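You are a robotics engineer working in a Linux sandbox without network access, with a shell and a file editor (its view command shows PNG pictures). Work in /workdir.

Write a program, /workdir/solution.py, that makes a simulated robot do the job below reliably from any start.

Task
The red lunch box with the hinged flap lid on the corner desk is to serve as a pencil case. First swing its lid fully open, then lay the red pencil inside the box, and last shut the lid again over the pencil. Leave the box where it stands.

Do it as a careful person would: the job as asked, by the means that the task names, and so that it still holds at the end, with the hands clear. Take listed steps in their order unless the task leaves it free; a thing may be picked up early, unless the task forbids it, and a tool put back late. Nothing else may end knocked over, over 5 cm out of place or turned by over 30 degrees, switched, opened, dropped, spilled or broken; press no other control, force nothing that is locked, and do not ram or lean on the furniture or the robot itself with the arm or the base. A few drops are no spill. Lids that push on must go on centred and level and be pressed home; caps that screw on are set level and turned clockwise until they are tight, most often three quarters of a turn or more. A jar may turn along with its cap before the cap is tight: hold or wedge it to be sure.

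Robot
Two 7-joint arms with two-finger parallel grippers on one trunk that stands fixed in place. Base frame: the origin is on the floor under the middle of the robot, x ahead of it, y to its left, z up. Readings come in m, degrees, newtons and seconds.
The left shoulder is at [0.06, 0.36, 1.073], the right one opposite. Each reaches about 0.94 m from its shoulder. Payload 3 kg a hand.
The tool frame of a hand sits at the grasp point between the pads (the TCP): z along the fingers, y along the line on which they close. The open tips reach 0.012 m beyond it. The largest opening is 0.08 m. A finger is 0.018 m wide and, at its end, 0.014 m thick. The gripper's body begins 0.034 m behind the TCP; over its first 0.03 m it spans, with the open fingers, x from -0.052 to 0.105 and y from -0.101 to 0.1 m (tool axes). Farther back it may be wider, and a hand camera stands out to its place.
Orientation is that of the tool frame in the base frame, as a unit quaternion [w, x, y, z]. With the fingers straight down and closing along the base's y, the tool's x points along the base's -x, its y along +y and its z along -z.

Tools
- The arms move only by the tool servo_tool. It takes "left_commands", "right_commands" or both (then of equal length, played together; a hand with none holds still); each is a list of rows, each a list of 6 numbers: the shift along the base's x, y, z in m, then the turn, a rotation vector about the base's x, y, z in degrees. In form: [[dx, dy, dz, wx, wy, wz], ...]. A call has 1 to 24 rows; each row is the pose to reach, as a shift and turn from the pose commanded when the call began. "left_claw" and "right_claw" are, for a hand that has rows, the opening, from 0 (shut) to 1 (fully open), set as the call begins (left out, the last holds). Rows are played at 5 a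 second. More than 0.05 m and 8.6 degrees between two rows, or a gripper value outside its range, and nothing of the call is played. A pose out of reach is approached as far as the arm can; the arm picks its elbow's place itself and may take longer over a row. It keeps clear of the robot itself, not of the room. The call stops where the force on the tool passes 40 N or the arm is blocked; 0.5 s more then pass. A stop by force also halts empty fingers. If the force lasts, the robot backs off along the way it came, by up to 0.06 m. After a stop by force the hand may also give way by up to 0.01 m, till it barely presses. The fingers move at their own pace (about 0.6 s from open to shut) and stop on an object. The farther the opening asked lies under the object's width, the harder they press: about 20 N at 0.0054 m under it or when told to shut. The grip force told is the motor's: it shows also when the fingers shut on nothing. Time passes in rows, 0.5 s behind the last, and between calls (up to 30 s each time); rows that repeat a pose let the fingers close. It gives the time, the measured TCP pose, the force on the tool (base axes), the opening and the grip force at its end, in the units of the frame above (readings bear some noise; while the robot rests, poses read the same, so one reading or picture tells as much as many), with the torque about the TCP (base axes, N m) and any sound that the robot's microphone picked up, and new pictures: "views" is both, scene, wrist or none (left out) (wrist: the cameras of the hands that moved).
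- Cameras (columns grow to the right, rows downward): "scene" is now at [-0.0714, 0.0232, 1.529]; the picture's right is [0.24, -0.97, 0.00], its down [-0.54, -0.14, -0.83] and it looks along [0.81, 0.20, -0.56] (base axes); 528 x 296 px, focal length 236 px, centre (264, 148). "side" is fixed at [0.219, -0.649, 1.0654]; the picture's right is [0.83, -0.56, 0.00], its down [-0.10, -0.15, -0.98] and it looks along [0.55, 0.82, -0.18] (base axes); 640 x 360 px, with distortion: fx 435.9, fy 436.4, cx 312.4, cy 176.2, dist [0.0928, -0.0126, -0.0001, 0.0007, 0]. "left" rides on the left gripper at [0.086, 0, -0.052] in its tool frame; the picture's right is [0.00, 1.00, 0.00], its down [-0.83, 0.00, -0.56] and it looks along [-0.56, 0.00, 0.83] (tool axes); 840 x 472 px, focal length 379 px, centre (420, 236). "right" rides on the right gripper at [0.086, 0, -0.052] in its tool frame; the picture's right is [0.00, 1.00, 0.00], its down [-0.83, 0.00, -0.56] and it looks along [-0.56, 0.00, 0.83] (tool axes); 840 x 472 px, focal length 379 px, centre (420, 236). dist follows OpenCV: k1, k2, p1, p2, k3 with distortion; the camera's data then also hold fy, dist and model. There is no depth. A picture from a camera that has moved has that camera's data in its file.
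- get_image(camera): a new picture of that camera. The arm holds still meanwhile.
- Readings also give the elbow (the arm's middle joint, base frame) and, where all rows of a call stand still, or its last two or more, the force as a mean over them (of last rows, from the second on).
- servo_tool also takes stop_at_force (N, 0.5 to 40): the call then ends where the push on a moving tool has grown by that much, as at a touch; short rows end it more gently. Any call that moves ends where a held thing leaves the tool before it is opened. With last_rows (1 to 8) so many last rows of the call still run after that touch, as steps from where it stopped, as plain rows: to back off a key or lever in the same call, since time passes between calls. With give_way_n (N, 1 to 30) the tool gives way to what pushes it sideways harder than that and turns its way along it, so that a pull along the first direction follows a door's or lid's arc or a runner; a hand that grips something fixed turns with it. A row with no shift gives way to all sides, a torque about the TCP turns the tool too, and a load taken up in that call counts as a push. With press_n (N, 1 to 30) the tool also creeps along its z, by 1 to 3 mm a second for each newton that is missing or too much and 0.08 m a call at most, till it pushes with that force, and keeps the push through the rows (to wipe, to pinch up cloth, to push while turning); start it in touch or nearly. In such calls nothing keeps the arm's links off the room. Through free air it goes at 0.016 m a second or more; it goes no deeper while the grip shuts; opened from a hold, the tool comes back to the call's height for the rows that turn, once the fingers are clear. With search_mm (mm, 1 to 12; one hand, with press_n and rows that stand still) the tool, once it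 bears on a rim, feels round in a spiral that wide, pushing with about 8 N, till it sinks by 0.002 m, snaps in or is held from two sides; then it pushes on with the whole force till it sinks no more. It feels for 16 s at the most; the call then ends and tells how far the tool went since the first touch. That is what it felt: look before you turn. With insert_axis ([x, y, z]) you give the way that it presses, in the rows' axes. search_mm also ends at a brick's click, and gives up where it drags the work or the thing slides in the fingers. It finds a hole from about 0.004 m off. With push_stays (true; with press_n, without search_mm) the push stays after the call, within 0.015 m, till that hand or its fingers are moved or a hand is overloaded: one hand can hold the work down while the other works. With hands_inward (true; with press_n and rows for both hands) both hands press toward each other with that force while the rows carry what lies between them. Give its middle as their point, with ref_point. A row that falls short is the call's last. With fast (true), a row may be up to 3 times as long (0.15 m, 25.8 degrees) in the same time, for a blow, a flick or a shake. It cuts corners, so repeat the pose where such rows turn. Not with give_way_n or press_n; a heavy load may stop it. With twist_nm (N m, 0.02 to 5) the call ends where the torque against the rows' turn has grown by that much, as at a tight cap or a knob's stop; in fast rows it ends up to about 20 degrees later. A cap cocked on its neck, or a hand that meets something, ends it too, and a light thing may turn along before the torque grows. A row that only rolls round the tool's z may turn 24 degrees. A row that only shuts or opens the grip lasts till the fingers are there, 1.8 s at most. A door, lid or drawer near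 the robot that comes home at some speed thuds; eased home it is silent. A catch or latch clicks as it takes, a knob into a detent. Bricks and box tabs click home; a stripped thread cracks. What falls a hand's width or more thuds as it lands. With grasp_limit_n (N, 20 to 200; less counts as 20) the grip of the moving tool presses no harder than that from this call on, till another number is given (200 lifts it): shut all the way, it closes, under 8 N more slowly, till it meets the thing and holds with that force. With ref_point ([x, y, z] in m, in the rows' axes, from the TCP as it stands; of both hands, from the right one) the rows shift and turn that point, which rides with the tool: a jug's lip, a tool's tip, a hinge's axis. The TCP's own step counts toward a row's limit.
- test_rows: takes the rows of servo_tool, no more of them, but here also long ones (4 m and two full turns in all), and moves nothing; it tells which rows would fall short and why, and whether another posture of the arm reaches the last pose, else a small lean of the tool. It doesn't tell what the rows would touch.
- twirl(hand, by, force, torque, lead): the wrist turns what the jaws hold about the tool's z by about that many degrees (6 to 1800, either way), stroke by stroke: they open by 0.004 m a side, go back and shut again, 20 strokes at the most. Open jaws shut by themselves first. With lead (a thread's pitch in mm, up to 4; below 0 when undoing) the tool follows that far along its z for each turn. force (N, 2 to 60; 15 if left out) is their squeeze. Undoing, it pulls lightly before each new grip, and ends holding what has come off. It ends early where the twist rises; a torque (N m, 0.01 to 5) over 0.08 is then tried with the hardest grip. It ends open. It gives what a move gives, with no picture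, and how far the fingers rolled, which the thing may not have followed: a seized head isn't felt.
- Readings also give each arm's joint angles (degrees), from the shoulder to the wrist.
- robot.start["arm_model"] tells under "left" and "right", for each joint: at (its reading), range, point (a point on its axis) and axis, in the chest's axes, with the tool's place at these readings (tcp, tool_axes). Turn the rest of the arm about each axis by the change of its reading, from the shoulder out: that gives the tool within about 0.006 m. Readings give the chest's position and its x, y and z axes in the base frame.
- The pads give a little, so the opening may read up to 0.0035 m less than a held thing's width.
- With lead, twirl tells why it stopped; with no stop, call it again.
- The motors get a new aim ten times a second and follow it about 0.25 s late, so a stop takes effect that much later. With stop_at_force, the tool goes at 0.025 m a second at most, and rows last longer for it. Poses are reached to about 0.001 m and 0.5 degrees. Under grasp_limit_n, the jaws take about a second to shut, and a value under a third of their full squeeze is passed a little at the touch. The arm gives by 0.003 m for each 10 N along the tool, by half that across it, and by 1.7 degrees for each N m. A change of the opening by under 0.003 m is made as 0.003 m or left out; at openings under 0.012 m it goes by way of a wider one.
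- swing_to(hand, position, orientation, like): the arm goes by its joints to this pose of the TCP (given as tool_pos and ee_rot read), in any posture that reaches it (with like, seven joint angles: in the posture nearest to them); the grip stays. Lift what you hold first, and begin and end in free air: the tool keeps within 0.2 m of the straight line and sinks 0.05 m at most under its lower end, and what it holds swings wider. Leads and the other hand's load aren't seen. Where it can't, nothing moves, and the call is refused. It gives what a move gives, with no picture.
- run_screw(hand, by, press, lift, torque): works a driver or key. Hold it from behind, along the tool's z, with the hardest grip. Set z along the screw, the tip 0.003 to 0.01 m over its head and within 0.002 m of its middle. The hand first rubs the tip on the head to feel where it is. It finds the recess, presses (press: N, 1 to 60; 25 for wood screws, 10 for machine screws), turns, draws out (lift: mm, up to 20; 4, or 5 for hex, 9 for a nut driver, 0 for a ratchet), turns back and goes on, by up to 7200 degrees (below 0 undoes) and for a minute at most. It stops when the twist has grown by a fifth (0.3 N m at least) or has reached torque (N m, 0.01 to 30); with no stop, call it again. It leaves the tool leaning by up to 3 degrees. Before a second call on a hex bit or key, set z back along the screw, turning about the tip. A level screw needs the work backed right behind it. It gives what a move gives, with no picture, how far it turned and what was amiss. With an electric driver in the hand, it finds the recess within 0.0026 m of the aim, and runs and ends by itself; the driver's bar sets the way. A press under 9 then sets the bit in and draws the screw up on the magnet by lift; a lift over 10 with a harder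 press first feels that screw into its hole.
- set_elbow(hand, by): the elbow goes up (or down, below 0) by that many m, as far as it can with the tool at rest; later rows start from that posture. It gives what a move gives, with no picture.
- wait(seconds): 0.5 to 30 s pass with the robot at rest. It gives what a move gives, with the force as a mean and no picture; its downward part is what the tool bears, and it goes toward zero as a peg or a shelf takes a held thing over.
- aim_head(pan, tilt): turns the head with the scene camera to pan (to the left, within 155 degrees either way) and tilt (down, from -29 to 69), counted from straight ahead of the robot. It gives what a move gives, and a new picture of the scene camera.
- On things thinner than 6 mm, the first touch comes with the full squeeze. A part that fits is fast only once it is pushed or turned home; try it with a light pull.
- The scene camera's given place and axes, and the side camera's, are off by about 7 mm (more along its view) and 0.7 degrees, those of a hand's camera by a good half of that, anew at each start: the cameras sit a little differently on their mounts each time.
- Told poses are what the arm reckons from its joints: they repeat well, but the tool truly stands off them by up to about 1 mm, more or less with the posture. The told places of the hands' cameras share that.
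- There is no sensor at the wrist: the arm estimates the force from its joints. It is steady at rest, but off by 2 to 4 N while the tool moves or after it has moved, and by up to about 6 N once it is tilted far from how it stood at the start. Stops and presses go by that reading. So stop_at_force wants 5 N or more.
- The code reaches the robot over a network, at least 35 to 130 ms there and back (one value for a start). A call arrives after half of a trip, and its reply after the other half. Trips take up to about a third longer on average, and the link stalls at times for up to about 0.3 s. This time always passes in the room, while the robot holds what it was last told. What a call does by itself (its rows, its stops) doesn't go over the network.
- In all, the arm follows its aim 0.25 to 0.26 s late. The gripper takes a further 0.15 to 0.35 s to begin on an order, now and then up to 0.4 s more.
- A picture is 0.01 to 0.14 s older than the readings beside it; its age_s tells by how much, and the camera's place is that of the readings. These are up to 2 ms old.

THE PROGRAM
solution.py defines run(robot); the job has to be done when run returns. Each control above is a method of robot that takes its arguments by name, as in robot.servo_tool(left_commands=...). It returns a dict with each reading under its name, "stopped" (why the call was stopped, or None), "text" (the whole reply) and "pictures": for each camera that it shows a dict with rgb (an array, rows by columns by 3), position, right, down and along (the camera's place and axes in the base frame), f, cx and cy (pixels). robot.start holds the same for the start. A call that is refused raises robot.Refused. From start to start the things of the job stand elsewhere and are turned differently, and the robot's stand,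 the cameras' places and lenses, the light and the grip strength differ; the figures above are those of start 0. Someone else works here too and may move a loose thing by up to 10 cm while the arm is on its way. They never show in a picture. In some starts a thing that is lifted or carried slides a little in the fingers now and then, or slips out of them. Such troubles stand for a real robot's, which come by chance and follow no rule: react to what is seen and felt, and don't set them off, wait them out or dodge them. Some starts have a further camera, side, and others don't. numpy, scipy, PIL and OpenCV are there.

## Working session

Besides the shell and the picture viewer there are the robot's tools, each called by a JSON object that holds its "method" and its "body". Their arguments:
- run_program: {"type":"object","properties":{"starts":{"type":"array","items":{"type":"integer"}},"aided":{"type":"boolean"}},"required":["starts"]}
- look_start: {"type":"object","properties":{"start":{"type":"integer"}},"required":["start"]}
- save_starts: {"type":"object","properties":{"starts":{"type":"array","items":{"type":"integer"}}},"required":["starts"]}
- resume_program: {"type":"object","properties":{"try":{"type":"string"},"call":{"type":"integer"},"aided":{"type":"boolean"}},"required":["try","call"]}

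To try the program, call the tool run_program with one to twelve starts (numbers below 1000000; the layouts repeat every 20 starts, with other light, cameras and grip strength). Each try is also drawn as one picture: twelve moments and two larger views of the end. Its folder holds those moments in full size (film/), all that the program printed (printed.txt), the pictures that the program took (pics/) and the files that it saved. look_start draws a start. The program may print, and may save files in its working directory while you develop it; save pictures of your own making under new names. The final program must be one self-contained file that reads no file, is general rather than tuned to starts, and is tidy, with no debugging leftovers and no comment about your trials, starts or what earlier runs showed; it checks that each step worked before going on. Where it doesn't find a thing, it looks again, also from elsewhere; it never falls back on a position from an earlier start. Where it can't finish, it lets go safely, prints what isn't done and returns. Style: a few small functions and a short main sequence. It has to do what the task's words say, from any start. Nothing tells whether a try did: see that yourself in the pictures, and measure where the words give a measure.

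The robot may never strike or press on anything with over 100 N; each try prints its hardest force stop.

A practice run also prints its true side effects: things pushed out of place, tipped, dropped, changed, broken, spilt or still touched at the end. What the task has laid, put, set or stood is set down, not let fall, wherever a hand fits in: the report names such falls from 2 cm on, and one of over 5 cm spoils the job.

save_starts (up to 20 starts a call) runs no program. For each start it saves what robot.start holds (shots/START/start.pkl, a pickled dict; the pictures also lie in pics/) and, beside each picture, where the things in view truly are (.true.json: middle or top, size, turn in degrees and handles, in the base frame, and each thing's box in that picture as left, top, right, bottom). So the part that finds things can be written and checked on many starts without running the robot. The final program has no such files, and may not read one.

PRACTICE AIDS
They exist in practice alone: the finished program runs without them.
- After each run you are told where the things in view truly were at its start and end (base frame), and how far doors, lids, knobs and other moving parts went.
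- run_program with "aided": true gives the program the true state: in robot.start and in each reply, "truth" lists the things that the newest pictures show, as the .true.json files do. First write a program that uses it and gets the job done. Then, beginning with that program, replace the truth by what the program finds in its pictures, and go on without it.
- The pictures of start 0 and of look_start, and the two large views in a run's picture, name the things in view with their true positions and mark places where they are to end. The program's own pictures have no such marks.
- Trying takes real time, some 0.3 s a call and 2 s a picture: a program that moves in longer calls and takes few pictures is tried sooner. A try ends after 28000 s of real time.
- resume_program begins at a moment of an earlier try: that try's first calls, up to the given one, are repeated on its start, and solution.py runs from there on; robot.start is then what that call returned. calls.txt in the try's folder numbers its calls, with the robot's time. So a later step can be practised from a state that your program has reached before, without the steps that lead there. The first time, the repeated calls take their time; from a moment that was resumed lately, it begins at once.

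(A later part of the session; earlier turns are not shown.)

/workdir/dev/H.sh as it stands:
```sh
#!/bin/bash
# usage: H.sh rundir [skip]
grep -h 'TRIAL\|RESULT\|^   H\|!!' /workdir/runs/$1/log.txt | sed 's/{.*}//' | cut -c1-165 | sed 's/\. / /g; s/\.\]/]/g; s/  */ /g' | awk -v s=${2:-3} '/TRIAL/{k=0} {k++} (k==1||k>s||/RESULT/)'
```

```bash
cd /workdir; bash dev/H.sh 111_start77 4;  bash dev/H.sh 111_start0 4
```

```text
TRIAL head 91 left (48, 12, 5) hook [-0.14 -0.19 -0.97] 1 idle [-1 1 -0.5] [-1 -0.5 0.5]
 H [-1 12 2] L [ 1 -13 -5] T [-0.2 -0.2 0.9] c [ 80 103 -19] piv [-2 -4 5] ax [-2.8 2.9] pit -0.2 w 58.8 up 4 dn 6 0.0
 H [-2 13 3] L [ 3 -14 -6] T [-0.2 -0.3 0.8] c [ 79 102 -20] piv [-1 -3 3] ax [-2.8 2.3] pit 0.2 w 58.8 up 3 dn 9 0.0
 H [-3 12 6] L [ 3 -13 -7] T [-0.6 -0.3 0.7] c [ 80 103 -20] piv [-2 -3 1] ax [-2.8 1.7] pit 1.4 w 58.8 up 4 dn 10 0.0
 H [-3 15 7] L [ 3 -16 -7] T [-0.7 -0.2 0.7] c [ 82 102 -25] piv [-2 -4 1] ax [-3.4 1.7] pit 2.6 w 58.8 up 7 dn 14 0.0
 H [-3 12 7] L [ 3 -12 -8] T [-1 -0.2 0.6] c [ 82 101 -25] piv [-3 -4 1] ax [-3.4 1.7] pit 3.0 w 58.8 up 8 dn 13 0.0
 H [-3 14 9] L [ 2 -14 -9] T [-1.1 -0.3 0.7] c [ 81 102 -25] piv [-2 -4 1] ax [-3.4 1.7] pit 2.9 w 59.2 up 8 dn 13 0.1
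 H [-3 14 10] L [ 2 -12 -9] T [-1.4 -0.3 0.7] c [ 81 102 -26] piv [-3 -4 1] ax [-2.8 1.7] pit 3.7 w 59.2 up 10 dn 13 0.1
RESULT no V 10 L 9 k 9 0.1
TRIAL head 90 left (48, 12, 5) hook [-0.03 -0.19 -0.98] 1 idle [ 0.5 -0.5 0 ] [-0.5 2 0 ]
 H [-5 13 4] L [ 1 -15 -3] T [-0.3 -0.3 0.8] c [ 70 104 -14] piv [-1 -7 2] ax [-4.5 1.7] pit 0.6 w 58.5 up 3 dn 5 0.0
 H [-3 11 1] L [ 4 -16 -3] T [0.1 0.1 0.7] c [ 72 102 -21] piv [-2 -7 4] ax [-5.1 2.9] pit 0.6 w 58.5 up 5 dn 8 0.0
 H [-4 14 1] L [ -0 -17 -4] T [ 0.2 -0.5 0.9] c [ 74 102 -25] piv [-2 -8 3] ax [-5.6 2.9] pit 1.4 w 58.1 up 5 dn 12 0.0
 H [-4 11 2] L [ -0 -13 -6] T [ 0 -0.4 0.8] c [ 74 102 -25] piv [-2 -8 2] ax [-5.6 2.3] pit 2.2 w 58.1 up 6 dn 13 0.0
 H [-5 12 2] L [ 0 -15 -6] T [-0.2 -0.6 0.7] c [ 73 103 -25] piv [-2 -8 2] ax [-5.1 1.7] pit 2.6 w 58.1 up 8 dn 13 0.0
 H [-4 12 3] L [ -0 -16 -5] T [-0.3 -0.5 0.7] c [ 73 102 -27] piv [-2 -8 2] ax [-5.1 2.3] pit 3.4 w 58.1 up 9 dn 13 0.0
 H [-6 13 6] L [ 3 -15 -4] T [-0.7 -0.5 0.6] c [ 73 102 -26] piv [-2 -8 1] ax [-5.1 1.7] pit 4.1 w 58.1 up 11 dn 13 0.1
RESULT no V 6 L 6 k 9 0.1
TRIAL head 90 left (48, 0, 12) hook [-0.14 -0.19 -0.97] 1 idle [ 0 0.5 -0.5] [-1 0.5 0 ]
 H [-4 8 7] L [ 2 -9 -3] T [ 0 -0.1 0.3] c [ 81 103 -13] piv [-3 5 4] ax [-1.8 2.9] pit -0.2 w 57.0 up 1 dn 2 0.0
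 H [-5 14 12] L [ 1 -15 -8] T [-0.2 -0.5 0.6] c [ 80 103 -13] piv [-1 4 3] ax [-2.4 2.3] pit 0.6 w 57.0 up 2 dn 2 0.0
 H [-5 15 17] L [ -0 -13 -10] T [-0.8 -0.7 0.5] c [ 80 103 -13] piv [-1 4 2] ax [-2.4 2.3] pit 1.8 w 57.0 up 3 dn 2 0.0
 H [-6 16 19] L [ 2 -12 -11] T [-1.2 -0.6 0.6] c [ 81 103 -14] piv [-2 4 2] ax [-2.4 2.3] pit 2.1 w 57.0 up 5 dn 2 0.1
 H [-6 15 21] L [ 2 -13 -9] T [-0.9 -0.7 0.6] c [ 80 104 -17] piv [-1 3 3] ax [-2.4 2.9] pit 2.9 w 57.3 up 7 dn 2 0.1
 H [-4 14 20] L [ 0 -12 -10] T [-1 -0.6 0.7] c [ 81 102 -17] piv [-2 4 2] ax [-2.4 2.9] pit 3.7 w 57.3 up 8 dn 3 0.1
 H [-5 15 21] L [ -1 -13 -13] T [-1 -0.7 0.7] c [ 80 103 -17] piv [-1 4 2] ax [-2.4 2.9] pit 3.7 w 57.3 up 9 dn 2 0.1
 H [-6 15 21] L [ 1 -14 -13] T [-1 -0.5 0.6] c [ 80 103 -17] piv [-1 4 2] ax [-2.4 2.3] pit 4.5 w 57.3 up 10 dn 2 0.1
RESULT no V 21 L 13 k 9 0.1
TRIAL head -87 right (48, 12, 5) hook [-0.03 -0.19 -0.98] 1 idle [-0.5 0.5 -2 ] [ 1 0 -1.5]
 H [-3 12 0] L [ 2 -12 -0] T [ 0.2 -0.1 -0.7] c [ 80 103 -14] piv [ 0 -6 1] ax [-4.7 1.1] pit 1.4 w 59.2 up 4 dn 6 0.0
 H [-5 14 3] L [ 2 -14 -3] T [ 0.4 0.1 -0.6] c [ 80 103 -15] piv [ 0 -6 0] ax [-4.7 0.6] pit 1.7 w 59.2 up 4 dn 9 0.1
 H [-1 13 1] L [ 1 -12 -1] T [ 0.2 0 -0.8] c [ 81 102 -21] piv [ 0 -7 0] ax [-5.3 1.1] pit 2.5 w 59.2 up 6 dn 13 0.1
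 H [-3 16 3] L [ 2 -13 -3] T [ 0.6 0.1 -0.9] c [ 82 102 -21] piv [ 0 -7 -1] ax [-5.3 0.6] pit 3.3 w 59.2 up 7 dn 14 0.1
 H [-3 16 3] L [ 2 -13 -4] T [ 0.8 0.2 -0.8] c [ 82 102 -21] piv [ 0 -7 -1] ax [-5.3 0.6] pit 3.3 w 59.2 up 7 dn 14 0.1
 H [-3 15 4] L [ 1 -13 -4] T [ 0.9 0.3 -0.8] c [ 83 102 -22] piv [-1 -7 -1] ax [-5.3 0.6] pit 4.5 w 59.2 up 10 dn 13 0.1
 H [-2 13 2] L [ 1 -12 -2] T [ 0.7 0 -0.7] c [ 82 102 -25] piv [-1 -7 0] ax [-5.3 0.6] pit 4.5 w 59.2 up 11 dn 15 0.1
RESULT no V 4 L 4 k 9 0.1
TRIAL head -90 right (48, 12, 5) hook [-0.03 -0.19 -0.98] 1 idle [-2 1 -2.5] [-0.5 -0.5 0.5]
 H [-4 15 4] L [ 4 -14 -6] T [ 0.4 0.2 -0.6] c [ 71 104 -10] piv [ 1 -7 0] ax [-5.2 0.6] pit 1.4 w 58.6 up 3 dn 5 0.0
 H [-1 10 1] L [ 2 -9 -5] T [ 0.3 0.2 -0.6] c [ 73 102 -20] piv [ 0 -9 2] ax [-6.3 2.3] pit 1.3 w 58.6 up 5 dn 9 0.1
 !! stopped in row 4 (right hand): the held thing left the tool; the commanded pose is now the measured one []
RESULT no V 4 L 6 k 4 -0.0
TRIAL head -92 right (48, 0, 12) hook [-0.03 -0.19 -0.98] 1 idle [-0.5 1 -3 ] [ 1.5 0 -1.5]
 H [-4 14 5] L [ 1 -15 -4] T [-0.1 0.2 -0.8] c [ 75 103 -5] piv [ 3 -4 0] ax [-3.4 0 ] pit 0.9 w 59.4 up 3 dn 0 0.1
 H [-7 16 12] L [ 4 -16 -6] T [ 0.6 0.2 -0.4] c [ 74 104 -6] piv [ 3 -4 -1] ax [-2.8 0 ] pit 1.6 w 59.6 up 4 dn 1 0.2
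 H [-3 12 9] L [ -1 -12 -7] T [ 0.7 0.4 -0.8] c [ 77 103 -11] piv [ 2 -4 -1] ax [-3.4 0 ] pit 2.4 w 59.8 up 6 dn 5 0.2
 H [-3 14 11] L [ 1 -14 -7] T [ 0.5 0.2 -0.4] c [ 77 103 -13] piv [ 2 -4 -1] ax [-3.4 0 ] pit 2.8 w 59.8 up 6 dn 7 0.2
 H [-5 15 14] L [ 0 -12 -9] T [ 0.5 0.4 -0.6] c [ 77 103 -16] piv [ 2 -4 -1] ax [-3.4 0 ] pit 3.6 w 59.8 up 8 dn 9 0.2
 H [-7 16 18] L [ 2 -11 -9] T [ 0.6 0.3 -0.4] c [ 77 102 -18] piv [ 2 -3 -1] ax [-3.4 0 ] pit 3.9 w 60.1 up 10 dn 10 0.3
 H [-5 16 20] L [ 1 -11 -9] T [ 0.6 0.3 -0.5] c [ 77 102 -19] piv [ 2 -3 -1] ax [-3.4 0 ] pit 4.3 w 60.1 up 10 dn 10 0.3
RESULT no V 20 L 9 k 9 0.3
```

```bash
cd /workdir; ls; ls dev; wc -l src/*; cat dev/hb.sh; cat dev/H.sh; cat dev/h3.py
```

```text
__pycache__
dev
pics
runs
shots
solution.py
src
start0
H.sh
L.sh
S.sh
__pycache__
build.sh
c1.py
cam.py
cs.py
devbuild.py
diag.py
e1.py
e10.py
e11.py
e12.py
e13.py
e14.py
e15.py
e16.py
e17.py
e18.py
e19.py
e2.py
e20.py
e21.py
e22.py
e23.py
e24.py
e25.py
e26.py
e27.py
e28.py
e29.py
e3.py
e30.py
e31.py
e32.py
e33.py
e34.py
e35.py
e36.py
e37.py
e38.py
e39.py
e4.py
e40.py
e41.py
e42.py
e43.py
e44.py
e45.py
e46.py
e47.py
e48.py
e5.py
e50.py
e51.py
e52.py
e53.py
e6.py
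e7.py
e8.py
e9.py
fit1.py
fit2.py
fit3.py
h1.py
h2.py
h3.py
hb.sh
kin.py
last.sh
lib0.py
load.py
logs.sh
m.jpg
mk.sh
model.py
mon.png
mont.py
off.py
old
p0.py
p1.py
p2.py
p3.py
p4.py
p5.py
p6.py
release.sh
release_2.py
release_3.py
res1.py
res2.py
scenes.png
shape.pkl
sides.jpg
summ.py
t.py
t1.py
t10.py
t11.py
t12.py
t13.py
t2.py
t3.py
t4.py
t5.py
t6.py
t7.py
t8.py
t9.py
tab.py
tab2.py
v1.py
v2.py
   88 src/a_geo.py
  127 src/b_arm.py
  179 src/c_routes.py
  157 src/d_see.py
  128 src/e_move.py
   74 src/f_look.py
   64 src/g_catch.py
  194 src/h_job.py
   32 src/z_dev.py
 1043 total
#!/bin/bash
# usage: hb.sh harness 'python lines'
cd /workdir; cat src/[a-z]_*.py dev/$1.py > solution.py; echo "$2" >> solution.py; python3 -m py_compile solution.py 2>&1 | cut -c1-200 | head -8
#!/bin/bash
# usage: H.sh rundir [skip]
grep -h 'TRIAL\|RESULT\|^   H\|!!' /workdir/runs/$1/log.txt | sed 's/{.*}//' | cut -c1-165 | sed 's/\. / /g; s/\.\]/]/g; s/  */ /g' | awk -v s=${2:-3} '/TRIAL/{k=0} {k++} (k==1||k>s||/RESULT/)'

DEF = dict(x=.102, z=-.003, fwd=.15, N=28, grip=32, seat=.1402, verbose=1, pad=0, drag=.0012, down=.001, unroll=0, slants=None, steps=13, top=37.5, yaw=0, ratio=.8, rise=.0009)
def frame_of(rig):
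    l = thing(rig, 'lunch box lid')
    piv, ax, h = np.array(l['pivot']), np.array(l['axis']), np.array(l['handles'][0])
    return piv, ax, h, l['now']

def brace2(box, end, o, outward, spin, rearward):
    camera = end * np.sin(np.radians(spin)) - box.front * np.cos(np.radians(spin))
    R = lean(-box.front, rearward) @ lean(end, outward) @ frame(-UP, camera)
    ys = (.04 * np.sign(end @ R[:, 1]),) if o['pad'] else (-.014, .014)
    corner = min(([x, y, .012] for x in (-.009, .009) for y in ys), key=lambda c: (end + .1 * UP) @ (R @ c))
    p = box.hinge + o['x'] * box.front + .104 * end + o['z'] * UP - R @ corner
    poses = [Pose(p + .07 * end + .06 * UP, R), Pose(p + .02 * end, R), Pose(p, R)]
    return Route(poses, (0, 0, 0), abs(rearward) * 2e-4, widths=(corner, (outward, spin, rearward)))
def trial(rig, **kw):
    o = dict(DEF, **kw); box = rig.box
    score, end, hook = plan_opening(rig, box)
    route = hook.route._replace(poses=[shifted(p, (o['seat'] - .1402) * box.front) for p in hook.route.poses])
    lifter, hook = rig.set_out([hook.arm], [route], prefer=.05)
    rig.look(lifter.side)
    rig.lead(lifter, hook.poses[1:2], step=.02, claw=.08); rig.settle(lifter, .08)
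    rig.lead(lifter, hook.poses[2:], step=.004)
    rig.grip(lifter, .05, grasp_limit_n=o['grip'])
    slants = o['slants'] or [(34, spin, rearward) for spin in (10, 30, 50) for rearward in (-10, 0, 7)] + [(42, 52, 0), (40, 32, 9)]
    holder, brace = rig.set_out([rig.other(lifter)], [brace2(box, end, o, *s) for s in slants])
    corner, slant = brace.widths
    B = np.array([box.front, end, UP])
    rig.lead(holder, brace.poses[1:2], step=.02, claw=.08 * o['pad']); rig.settle(holder, .08 * o['pad'])
    idle = {arm: arm.force for arm in rig.arms}; T0 = {a: np.array(rig.reply[a.side + '_wrist_torque']) for a in rig.arms}
    log('TRIAL', kw, 'head', round(box.pose[2]), lifter.side, slant, 'hook', np.round(B @ hook.poses[2].R[:, 2], 2), round(box.front @ hook.poses[2].R[:, 0]), 'idle', B @ idle[holder] // .5 / 2, B @ idle[lifter] // .5 / 2)
    rig.move({holder: brace.poses[2:]}, step=.004)
    seat, axis, most, lifted = lifter.aim, np.cross(UP, end), 0, 0
    best = 0; start = holder.pose
    for k in range(o['steps']):
        hold, pull = holder.force - idle[holder], lifter.force - idle[lifter]
        before, lifted, most = lifted, lifter.pose.p[2] - seat.p[2], max(most, -pull[2])
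        piv, ax, h, now = frame_of(rig); ax = ax * np.sign(ax @ end)
        c = holder.pose.p + holder.pose.R @ corner
        fr = unit(h - piv - ax * ((h - piv) @ ax)); up = np.cross(fr, ax); up *= np.sign(up[2]); t = np.radians(2.6 + now); C = np.array([fr * np.cos(t) - up * np.sin(t), ax, up * np.cos(t) + fr * np.sin(t)])
        if o['verbose']:
            log('   H', np.round(B @ hold), 'L', np.round(B @ pull), 'T', np.round(B @ (rig.reply[lifter.side + '_wrist_torque'] - T0[lifter]), 1),
                'c', np.round(C @ (c - piv) * 1e3), 'piv', np.round(B @ (piv - box.hinge) * 1e3), 'ax', np.round(np.degrees(B @ ax)[[0, 2]], 1), 'pit', round(np.degrees(C[0, 2]), 1),
                'w', round(lifter.width * 1e3, 1), 'up', round(lifted * 1e3), 'dn', round((start.p[2] - holder.pose.p[2]) * 1e3), now)
        if lifter.width < .052 or lifted > .005 and (lifted - before > .0037 or -pull[2] < .3 * most):
            break
        best = max(best, hold[2])
        peak = max(np.linalg.norm(holder.force), np.linalg.norm(lifter.force))
        load = (hold - pull)[:2] / 2
        size = min(9 * (k + 1), o['N'], load @ end[:2] + o['top'] - peak)
        push = np.r_[np.clip((size * (end - o['fwd'] * box.front)[:2] - load) * 5e-4, -.004, .004), 0]
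        sunk = start.p[2] - holder.pose.p[2]
        down = np.clip((size * o['ratio'] * min(k / 3, 1) - hold[2]) * 4e-4, -.002, min(.003, .014 - sunk))
        rise = np.clip(min(.001 + o['rise'] * k, .012) - lifted, -.002, .003)
        spin = twist(seat, lifter.pose)
        upright = turn(axis, -spin @ axis - o['unroll'] * min(k / 6, 1)) @ turn(UP, -o['yaw'] * spin[2]) @ lifter.aim.R
        drag = o['drag'] * (k > 3) * box.front
        goals = {holder: [shifted(holder.aim, drag - push - down * UP)], lifter: [Pose(lifter.aim.p + drag + push + rise * UP, upright)]}
        if not rig.move(goals, step=.0012) and k:
            break
    now = frame_of(rig)[3]
    log('RESULT', kw, 'OK' if now > 1 else 'no', 'V', round(best), 'L', round(most), 'k', k, now)
    rest = Pose(np.r_[lifter.pose.p[:2], min(lifter.pose.p[2], hook.poses[2].p[2] + .006)], hook.poses[2].R)
    rig.move({holder: [shifted(holder.pose, .002 * end)], lifter: [rest]}, step=.003)
    rig.move({holder: [shifted(holder.aim, .025 * end + .005 * UP), brace.poses[0]]})
    rig.grip(lifter, .08)
    rig.move({lifter: [shifted(rest, .02 * box.front), hook.poses[0]]}, step=.02)
    park(rig, holder)
def refresh(rig):
    rig.read(rig.robot.wait(seconds=.5))
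    if not true_box(rig):
        for a in rig.arms: park(rig, a)
        rig.read(rig.robot.aim_head(pan=-5, tilt=45))
    if not true_box(rig):
        rig.set_out([rig.arms[1]], view_routes(rig.box, rig.box.middle, .3, (0,))); rig.look('right')
    rig.box = true_box(rig)
def reset(rig, goal):
    refresh(rig)
    if rig.box.angle > 1:
        for a in rig.arms: park(rig, a)
        press_lid(rig); refresh(rig)
    for _ in range(2):
        dist, ang = rig.box.offset(goal)
        if dist > .018 or abs(ang) > 6:
            for a in rig.arms: park(rig, a)
            slide_box(rig, goal); refresh(rig)
    for a in rig.arms: park(rig, a)
def run(robot):
    rig = Rig(robot); find_box(rig)
    goal = Box(*GOAL) if GOAL else rig.box
    for kw in TESTS:
        try:
            reset(rig, goal); trial(rig, **kw)
        except Failed as e:
            log('RESULT', kw, 'failed', e); let_go(rig)
```

```bash
cd /workdir; cat src/g_catch.py src/c_routes.py
```

```text
# ---------------------------------------------------------------- the catch

def plan_opening(rig, box):
    """Which hand lifts the lip and how, and at which end of the box the other hand holds against it."""
    choices = []
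    for arm, end, pitch, flip in product(rig.arms, (box.side, -box.side), (2, 8), (1, -1)):
        if end[0] < .6 and end[1] * np.sign(arm.points[0, 1]) < .75:
            hook = rig.plan([arm], [hook_route(box, end, pitch, flip)], box, prefer=.05)
            if hook.room > -.03:
                brace = rig.plan([rig.other(arm)], brace_routes(box, end), box, hook.postures[-1])
                choices.append((min(hook.room + .005, brace.room, .012) - .0006 * pitch + .001 * flip, end, hook))
    log('  opening', sorted((round(c[0] * 1e3), c[2].arm.side[0]) for c in choices)[::-1][:3])  #DEV
    return max(choices, key=lambda choice: choice[0], default=(-1, None, None))


def strain_catch(rig, box, end, lifter, holder, idle):
    """Clamps the box between the hands, ever harder, and lifts the lip till its pull is gone."""
    seat, axis, most, lifted = lifter.aim, np.cross(UP, end), 0, 0
    out = []  #DEV
    for k, size in enumerate((9, 16, 23, 28, 31, 33, 34, 35, 35, 36, 36, 36, 36)):
        hold, pull = holder.force - idle[holder], lifter.force - idle[lifter]
        before, lifted, most = lifted, lifter.pose.p[2] - seat.p[2], max(most, -pull[2])
        out.append(f'{hold @ end:.0f},{hold[2]:.0f}/{-pull[2]:.0f}/{lifted * 1e3:.0f}/{state(rig)[0][0]}')  #DEV
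        if lifter.width < .052 or lifted > .005 and (lifted - before > .0037 or -pull[2] < .3 * most):
            break
        load = (hold - pull * [1, 1, 0]) * [.5, .5, 1]
        wanted = size * unit(end - .3 * box.front + .72 * min(k, 1) * UP)
        push = np.clip((wanted - load) * 5e-4, -.004, .004)
        rise = np.clip(min(.001 + .0004 * k + .001 * max(0, k - 5), .011) - lifted, -.002, .003)
        upright = turn(axis, -twist(seat, lifter.pose) @ axis) @ lifter.aim.R
        goals = {holder: [shifted(holder.aim, -push)], lifter: [Pose(lifter.aim.p + [*push[:2], rise], upright)]}
        if not rig.move(goals, step=.0012) and k:
            break
    log('   ', *out, lifter.width, state(rig))  #DEV


def free_catch(rig):
    box = rig.box
    score, end, hook = plan_opening(rig, box)
    if score < -.025:
        raise Failed('the lip is out of reach')
    lifter, hook = rig.set_out([hook.arm], [hook.route], prefer=.05)
    check_box(rig, lifter)
    rig.lead(lifter, hook.poses[1:2], step=.02, claw=.08)
    rig.settle(lifter, .08)
    rig.lead(lifter, hook.poses[2:], step=.004)
    rig.grip(lifter, .05, grasp_limit_n=32)
    if lifter.width < .054:
        raise Failed('the lip is not between the fingers')
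    holder, brace = rig.set_out([rig.other(lifter)], brace_routes(box, end))
    log('   seat', np.round((lifter.pose.p - hook.poses[2].p) * 1e3, 1), np.round(twist(hook.poses[2], lifter.pose), 1), lifter.width, state(rig))  #DEV
    rig.lead(holder, brace.poses[1:2], step=.02, claw=0)
    rig.settle(holder, 0)
    idle = {arm: arm.force for arm in rig.arms}
    rig.move({holder: brace.poses[2:]}, step=.004)
    strain_catch(rig, box, end, lifter, holder, idle)
    rest = Pose(np.r_[lifter.pose.p[:2], min(lifter.pose.p[2], hook.poses[2].p[2] + .006)], hook.poses[2].R)
    rig.move({holder: [shifted(holder.pose, .002 * end)], lifter: [rest]}, step=.003)
    rig.move({holder: [shifted(holder.aim, .025 * end), brace.poses[0]]})
    rig.grip(lifter, .08)
    rig.move({lifter: [shifted(rest, .02 * box.front), hook.poses[0]]}, step=.02)
    park(rig, holder)


# ---------------------------------------------------------------- routes of the hands

def hook_route(box, end, pitch, flip, roll=11):
    """Jaws round the lip, rolled toward the given end so that the pad on that side comes just under it."""
    R = lean(box.front, pitch) @ lean(end, roll) @ frame(-UP, flip * box.front)
    p = box.hinge + .1402 * box.front + .031 * np.sin(np.radians(roll)) * UP - .0033 * end - R @ [-.009 * flip, 0, -.005]
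    poses = [Pose(p + .02 * box.front + .08 * UP, R), Pose(p + .015 * box.front, R), Pose(p, R)]
    return Route(poses, (0, 0, 0), abs(pitch - 3) * 6e-4, snug=.02)


def brace_route(box, end, outward, spin, rearward):
    """A corner of the shut fingers' tip comes against the end of the box, just under the rim of its base."""
    camera = end * np.sin(np.radians(spin)) - box.front * np.cos(np.radians(spin))
    R = lean(-box.front, rearward) @ lean(end, outward) @ frame(-UP, camera)
    corner = min((R @ [x, y, .012] for x in (-.009, .009) for y in (-.014, .014)), key=(end + .1 * UP).dot)
    p = box.hinge + .108 * box.front + .104 * end - .005 * UP - corner
    poses = [Pose(p + .07 * end + .06 * UP, R), Pose(p + .02 * end, R), Pose(p, R)]
    return Route(poses, (0, 0, 0), abs(rearward) * 2e-4)


def brace_routes(box, end):
    slants = [(34, spin, rearward) for spin in (10, 30, 50) for rearward in (-10, 0, 7)] + [(42, 52, 0), (40, 32, 9)]
    return [brace_route(box, end, *slant) for slant in slants]


def fork_pose(box, angle, bearing, dip, aside, depth, overlap, inside, flip):
    """Jaws astride the lid's front edge, and the opening that leaves a little play.

    The hand is turned off the lid's middle line by bearing, off its plane by dip, and shifted along the edge by aside.
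    The tips reach at least depth under the lip and overlap over the top; the lower one stands at most inside in the hollow.
    """
    radial, side, normal = box.lid_axes(angle).T
    bearing, (cos, sin) = np.radians(bearing), turn(UP, dip)[:2, 0]
    away = radial * np.cos(bearing) + side * np.sin(bearing)
    along, across, sideways = -cos * away - sin * normal, cos * normal - sin * away, np.cross(normal, away)
    lip, rim, top = (back / np.cos(bearing) * away + up * normal for back, up in ((0, .002), (-.0065, 0), (-.013, .03)))
    tips = max(lip @ along + depth, top @ along + overlap)
    lower = min(lip @ across, rim @ across, (inside + tips * sin) / cos) - .001
    upper = max(top @ across, (LID_THICK + tips * sin) / cos) + .007
    p = box.hinge + .1465 * radial + aside * side + (tips - .012) * along + (lower + upper) / 2 * across
    return Pose(p - .009 * np.sign(bearing) * sideways, frame(along, flip * sideways)), upper - lower


def fork_route(box, swing, shutting, low, high, dip, flip):
    """Carries the lid between the open jaws; low and high are the bearings when it is ajar and when it is open.

    The box is light, so the fingers slide along the lid only where that does not drag it. A lid that sinks onto the
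    lower finger has to land on the pad, for its rim would hook behind it.
    """
    bearings = np.interp(swing, (14, 82), (low, high))
    dips = np.interp(swing, (0, 26, 38, LID_OPEN), (38, 22, 21, dip))
    asides = np.interp(swing, (60, 94), (0, high * .0017))
    depths = np.interp(swing, (3, 26), (.0105, .016)) if shutting else np.interp(swing, (26, 48, 71), (.0105, .018, .022))
    overlaps = np.interp(swing, (75, 100), (.007 if shutting else .014, .014))
    stages = zip(swing, bearings, dips, asides, depths, overlaps)
    poses, widths = zip(*(fork_pose(box, *stage, .016 if shutting else .028, flip) for stage in stages))
    cost = abs(low) * 4e-4 + abs(high) * 3e-4 + max(-dip, 0) * 4e-4
    ends = [[-size * poses[i].R[:, 2] for size in (.025, .07)] for i in (0, -1)]
    if swing[0] == LID_AJAR and not shutting:
        ends[0] = [.02 * box.front, .02 * box.front + .07 * UP]
    return lid_route(swing, poses, widths, ends, cost)


def pinch_route(box, swing, pitch, flip):
    """Carries the lid by the two ends of its lip, the hand turning with it."""
    outward = np.array([1., 0, 0])
    R = lean(outward, pitch) @ frame(-UP, flip * outward)
    corner = np.array([.141, 0, -.004 + .006 * np.sin(np.radians(pitch))])
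    p = corner - R @ [-.009 * flip, 0, .012]
    poses = [Pose(box.hinge + axes @ p, axes @ R) for axes in map(box.lid_axes, swing)]
    ends = [.008 * box.front, .008 * box.front + .07 * UP], [.025 * UP, .07 * UP]
    return lid_route(swing, poses, [.05] * len(swing), ends, abs(pitch - 5) * 1e-4 - .015)


def lid_route(swing, poses, widths, ends, cost):
    """A swing of the lid; ends holds the shifts that take the hand clear of it at the low and at the high end."""
    before, after = ([shifted(poses[i], shift) for shift in ends[i]] for i in (0, -1))
    return Route([*before[::-1], *poses, *after], np.pad(swing, 2, 'edge'), cost, widths=widths)


def lid_routes(box, shutting):
    now = LID_AJAR if box.angle < 10 else LID_OPEN if box.angle > 100 else box.angle
    swing = np.linspace(*((LID_AJAR, now) if shutting else (now, LID_OPEN)), 10)
    forks = product((-12, 0, 12), (-35, -18, 0, 18, 35), (-30 if shutting else -48, -22 if shutting else -32, -12, 5), (1, -1))
    routes = [fork_route(box, swing, shutting, *shape) for shape in forks]
    routes += [pinch_route(box, swing, *shape) for shape in product((0, 5, 15, 30, 45), (1, -1))]
    order = slice(None, None, -1 if shutting else 1)
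    return [route._replace(poses=route.poses[order], angles=route.angles[order], widths=route.widths[order]) for route in routes]


def tip_down(point, R):
    """The pose in which the lowest edge of the fingers' tips lies at a point."""
    return Pose(point - R @ [.009 * np.clip(-20 * R[2, 0], -1, 1), 0, .012], R)


def press_routes(box):
    """The shut fingers come down on the lid behind its lip."""
    spot = box.hinge + .112 * box.front + LID_THICK * UP
    routes = []
    for yaw, slant in product((90, 180, 270), (12, 20, 30)):
        R = lean(-unit(spot * [1, 1, 0]), slant) @ frame(-UP, turn(UP, yaw) @ unit(spot * [1, 1, 0]))
        poses = [tip_down(spot + height * UP, R) for height in (.07, .014, -.003)]
        routes.append(Route(poses, (LID_AJAR, LID_AJAR, 0), slant * 4e-4))
    return routes


def pencil_pose(middle, way, tilt, roll=0):
    """The grip on a pencil that points along way; the hand leans along it by tilt."""
    return tip_down(middle - .0025 * UP, turn(way, roll) @ lean(way, tilt) @ frame(-UP, way))


def carry_route(box, pencil, goal, tilt, askew, roll, cost):
    """Takes the pencil to a goal, over the open lid only where that is in the way. Jaws set askew turn it as they shut."""
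    off_middle = 8e-4 * tilt * (not askew)
    first = pencil_pose(pencil.middle + off_middle * pencil.way, turn(UP, askew) @ pencil.way, tilt)
    last = pencil_pose(goal.middle + off_middle * goal.way, goal.way, tilt, roll)
    above = shifted(first, -.08 * first.R[:, 2])
    line = np.linspace(above.p, last.p, 9) * [1, 1, 0] + .88 * UP
    height = .82 if box.distance(line, LID_OPEN).min() > .095 else .96
    over = [Pose(np.r_[pose.p[:2], height], pose.R) for pose in (above, last)]
    poses = [above, first, between(first, above, .5), above, between(above, over[0], .5)]
    poses += [between(*over, share) for share in np.linspace(0, 1, 7)] + [between(over[1], last, .5), last]
    cost += (abs(tilt) + abs(roll)) * 2e-4 + abs(askew) * 2e-4 + np.linalg.norm(twist(first, last)) * 2e-5
    return Route(poses, [LID_OPEN] * len(poses), cost, widths=[.07 if askew else .045])


def carry_routes(box, pencil, goals, rolls):
    """goals: the pencil's middle and direction there, and what speaks against that place."""
    grips = [(tilt, 0) for tilt in (-32, -16, 0, 16)] + list(product((-14, 0, 14), (-50, 50)))
    return [carry_route(box, Pencil(pencil.middle, flip * pencil.way), Pencil(middle, sign * way), *grip, roll, cost)
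            for (middle, way, cost), flip, sign, grip, roll in product(goals, (1, -1), (1, -1), grips, rolls)]


def places_in_box(box):
    floor = box.middle + .009 * UP
    return [(floor + ahead * box.front + aside * box.side, turn(UP, skew) @ box.side, abs(skew) * 1e-4 + abs(aside) * .2)
            for ahead, aside, skew in ((.028, 0, 0), (.028, .012, 0), (.028, -.012, 0), (.012, 0, 30), (.012, 0, -30))]


def places_on_desk(box, corner):
    """Near the desk's front edge and clear of the lid, from where either hand can take the pencil on."""
    spots = np.array([[corner[0] + .09, box.middle[1] + apart, DESK + .0045] for apart in np.arange(.2, .36, .01)])
    spot = spots[np.argmax(box.distance(spots + .14 * UP, LID_OPEN) > .14)]
    return [(spot, np.array(way), .04) for way in ([1., 0, 0], [0, 1., 0])]


def view_routes(box, target, distance, yaws, pitch=0):
    """Poses that show the target to a hand's camera: obliquely from the robot's side turned by a yaw, from above with pitch."""
    toward, routes = unit(target * [1, 1, 0]), []
    for yaw, slant in product(yaws, (0, 12, 24)):
        camera = turn(UP, yaw) @ -toward
        R = lean(-toward, slant) @ lean(-camera, pitch) @ frame(-UP, camera)
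        p = target - R @ (CAMERA + distance * unit([-.66, 0, .75]))
        routes.append(Route([Pose(p, R)], [box.angle], slant * (3e-4 + pitch * 3e-5) + yaws.index(yaw) * .005))
    return routes


def slide_routes(box, goal):
    """The tips of the spread fingers rest on the lid, or on the floor of the open box, and take the box along."""
    back, height, width = (0, .0725, .08) if box.angle < 10 else (.02, .002, .03)
    spots = [place.middle - back * place.front + height * UP for place in (box, goal)]
    toward, routes = unit(box.middle * [1, 1, 0]), []
    for flip, yaw, slant in product((1, -1), (0, -30, 30), (15, 30)):
        R = turn(UP, yaw) @ lean(-toward, slant) @ frame(-UP, flip * toward)
        first, last = tip_down(spots[0], R), tip_down(spots[1], turn(UP, box.offset(goal)[1]) @ R)
        poses = [shifted(first, height * UP) for height in (.09, .014, 0)]
        poses += [shifted(last, height * UP) for height in (0, .014, .09)]
        routes.append(Route(poses, [box.angle] * 6, slant * 4e-4 + abs(yaw) * 1e-4, widths=[width]))
    return routes


def stands(home, box, shoulder):
    """The box in its own place, then ever farther from it: drawn toward the shoulder, shifted to the left, turned if shut."""
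    toward = unit((shoulder - home.middle)[:2])
    changes = (0, 0, 0), (0, .025, 0), (.035, 0, 0), (.02, 0, 20), (.02, 0, -20), (.045, 0, 29), (.045, 0, -29)
    return [Box(*(home.pose[:2] + drawn * toward + [0, left]),
                home.pose[2] + turned if box.angle < 10 else box.pose[2], box.angle) for drawn, left, turned in changes]
```

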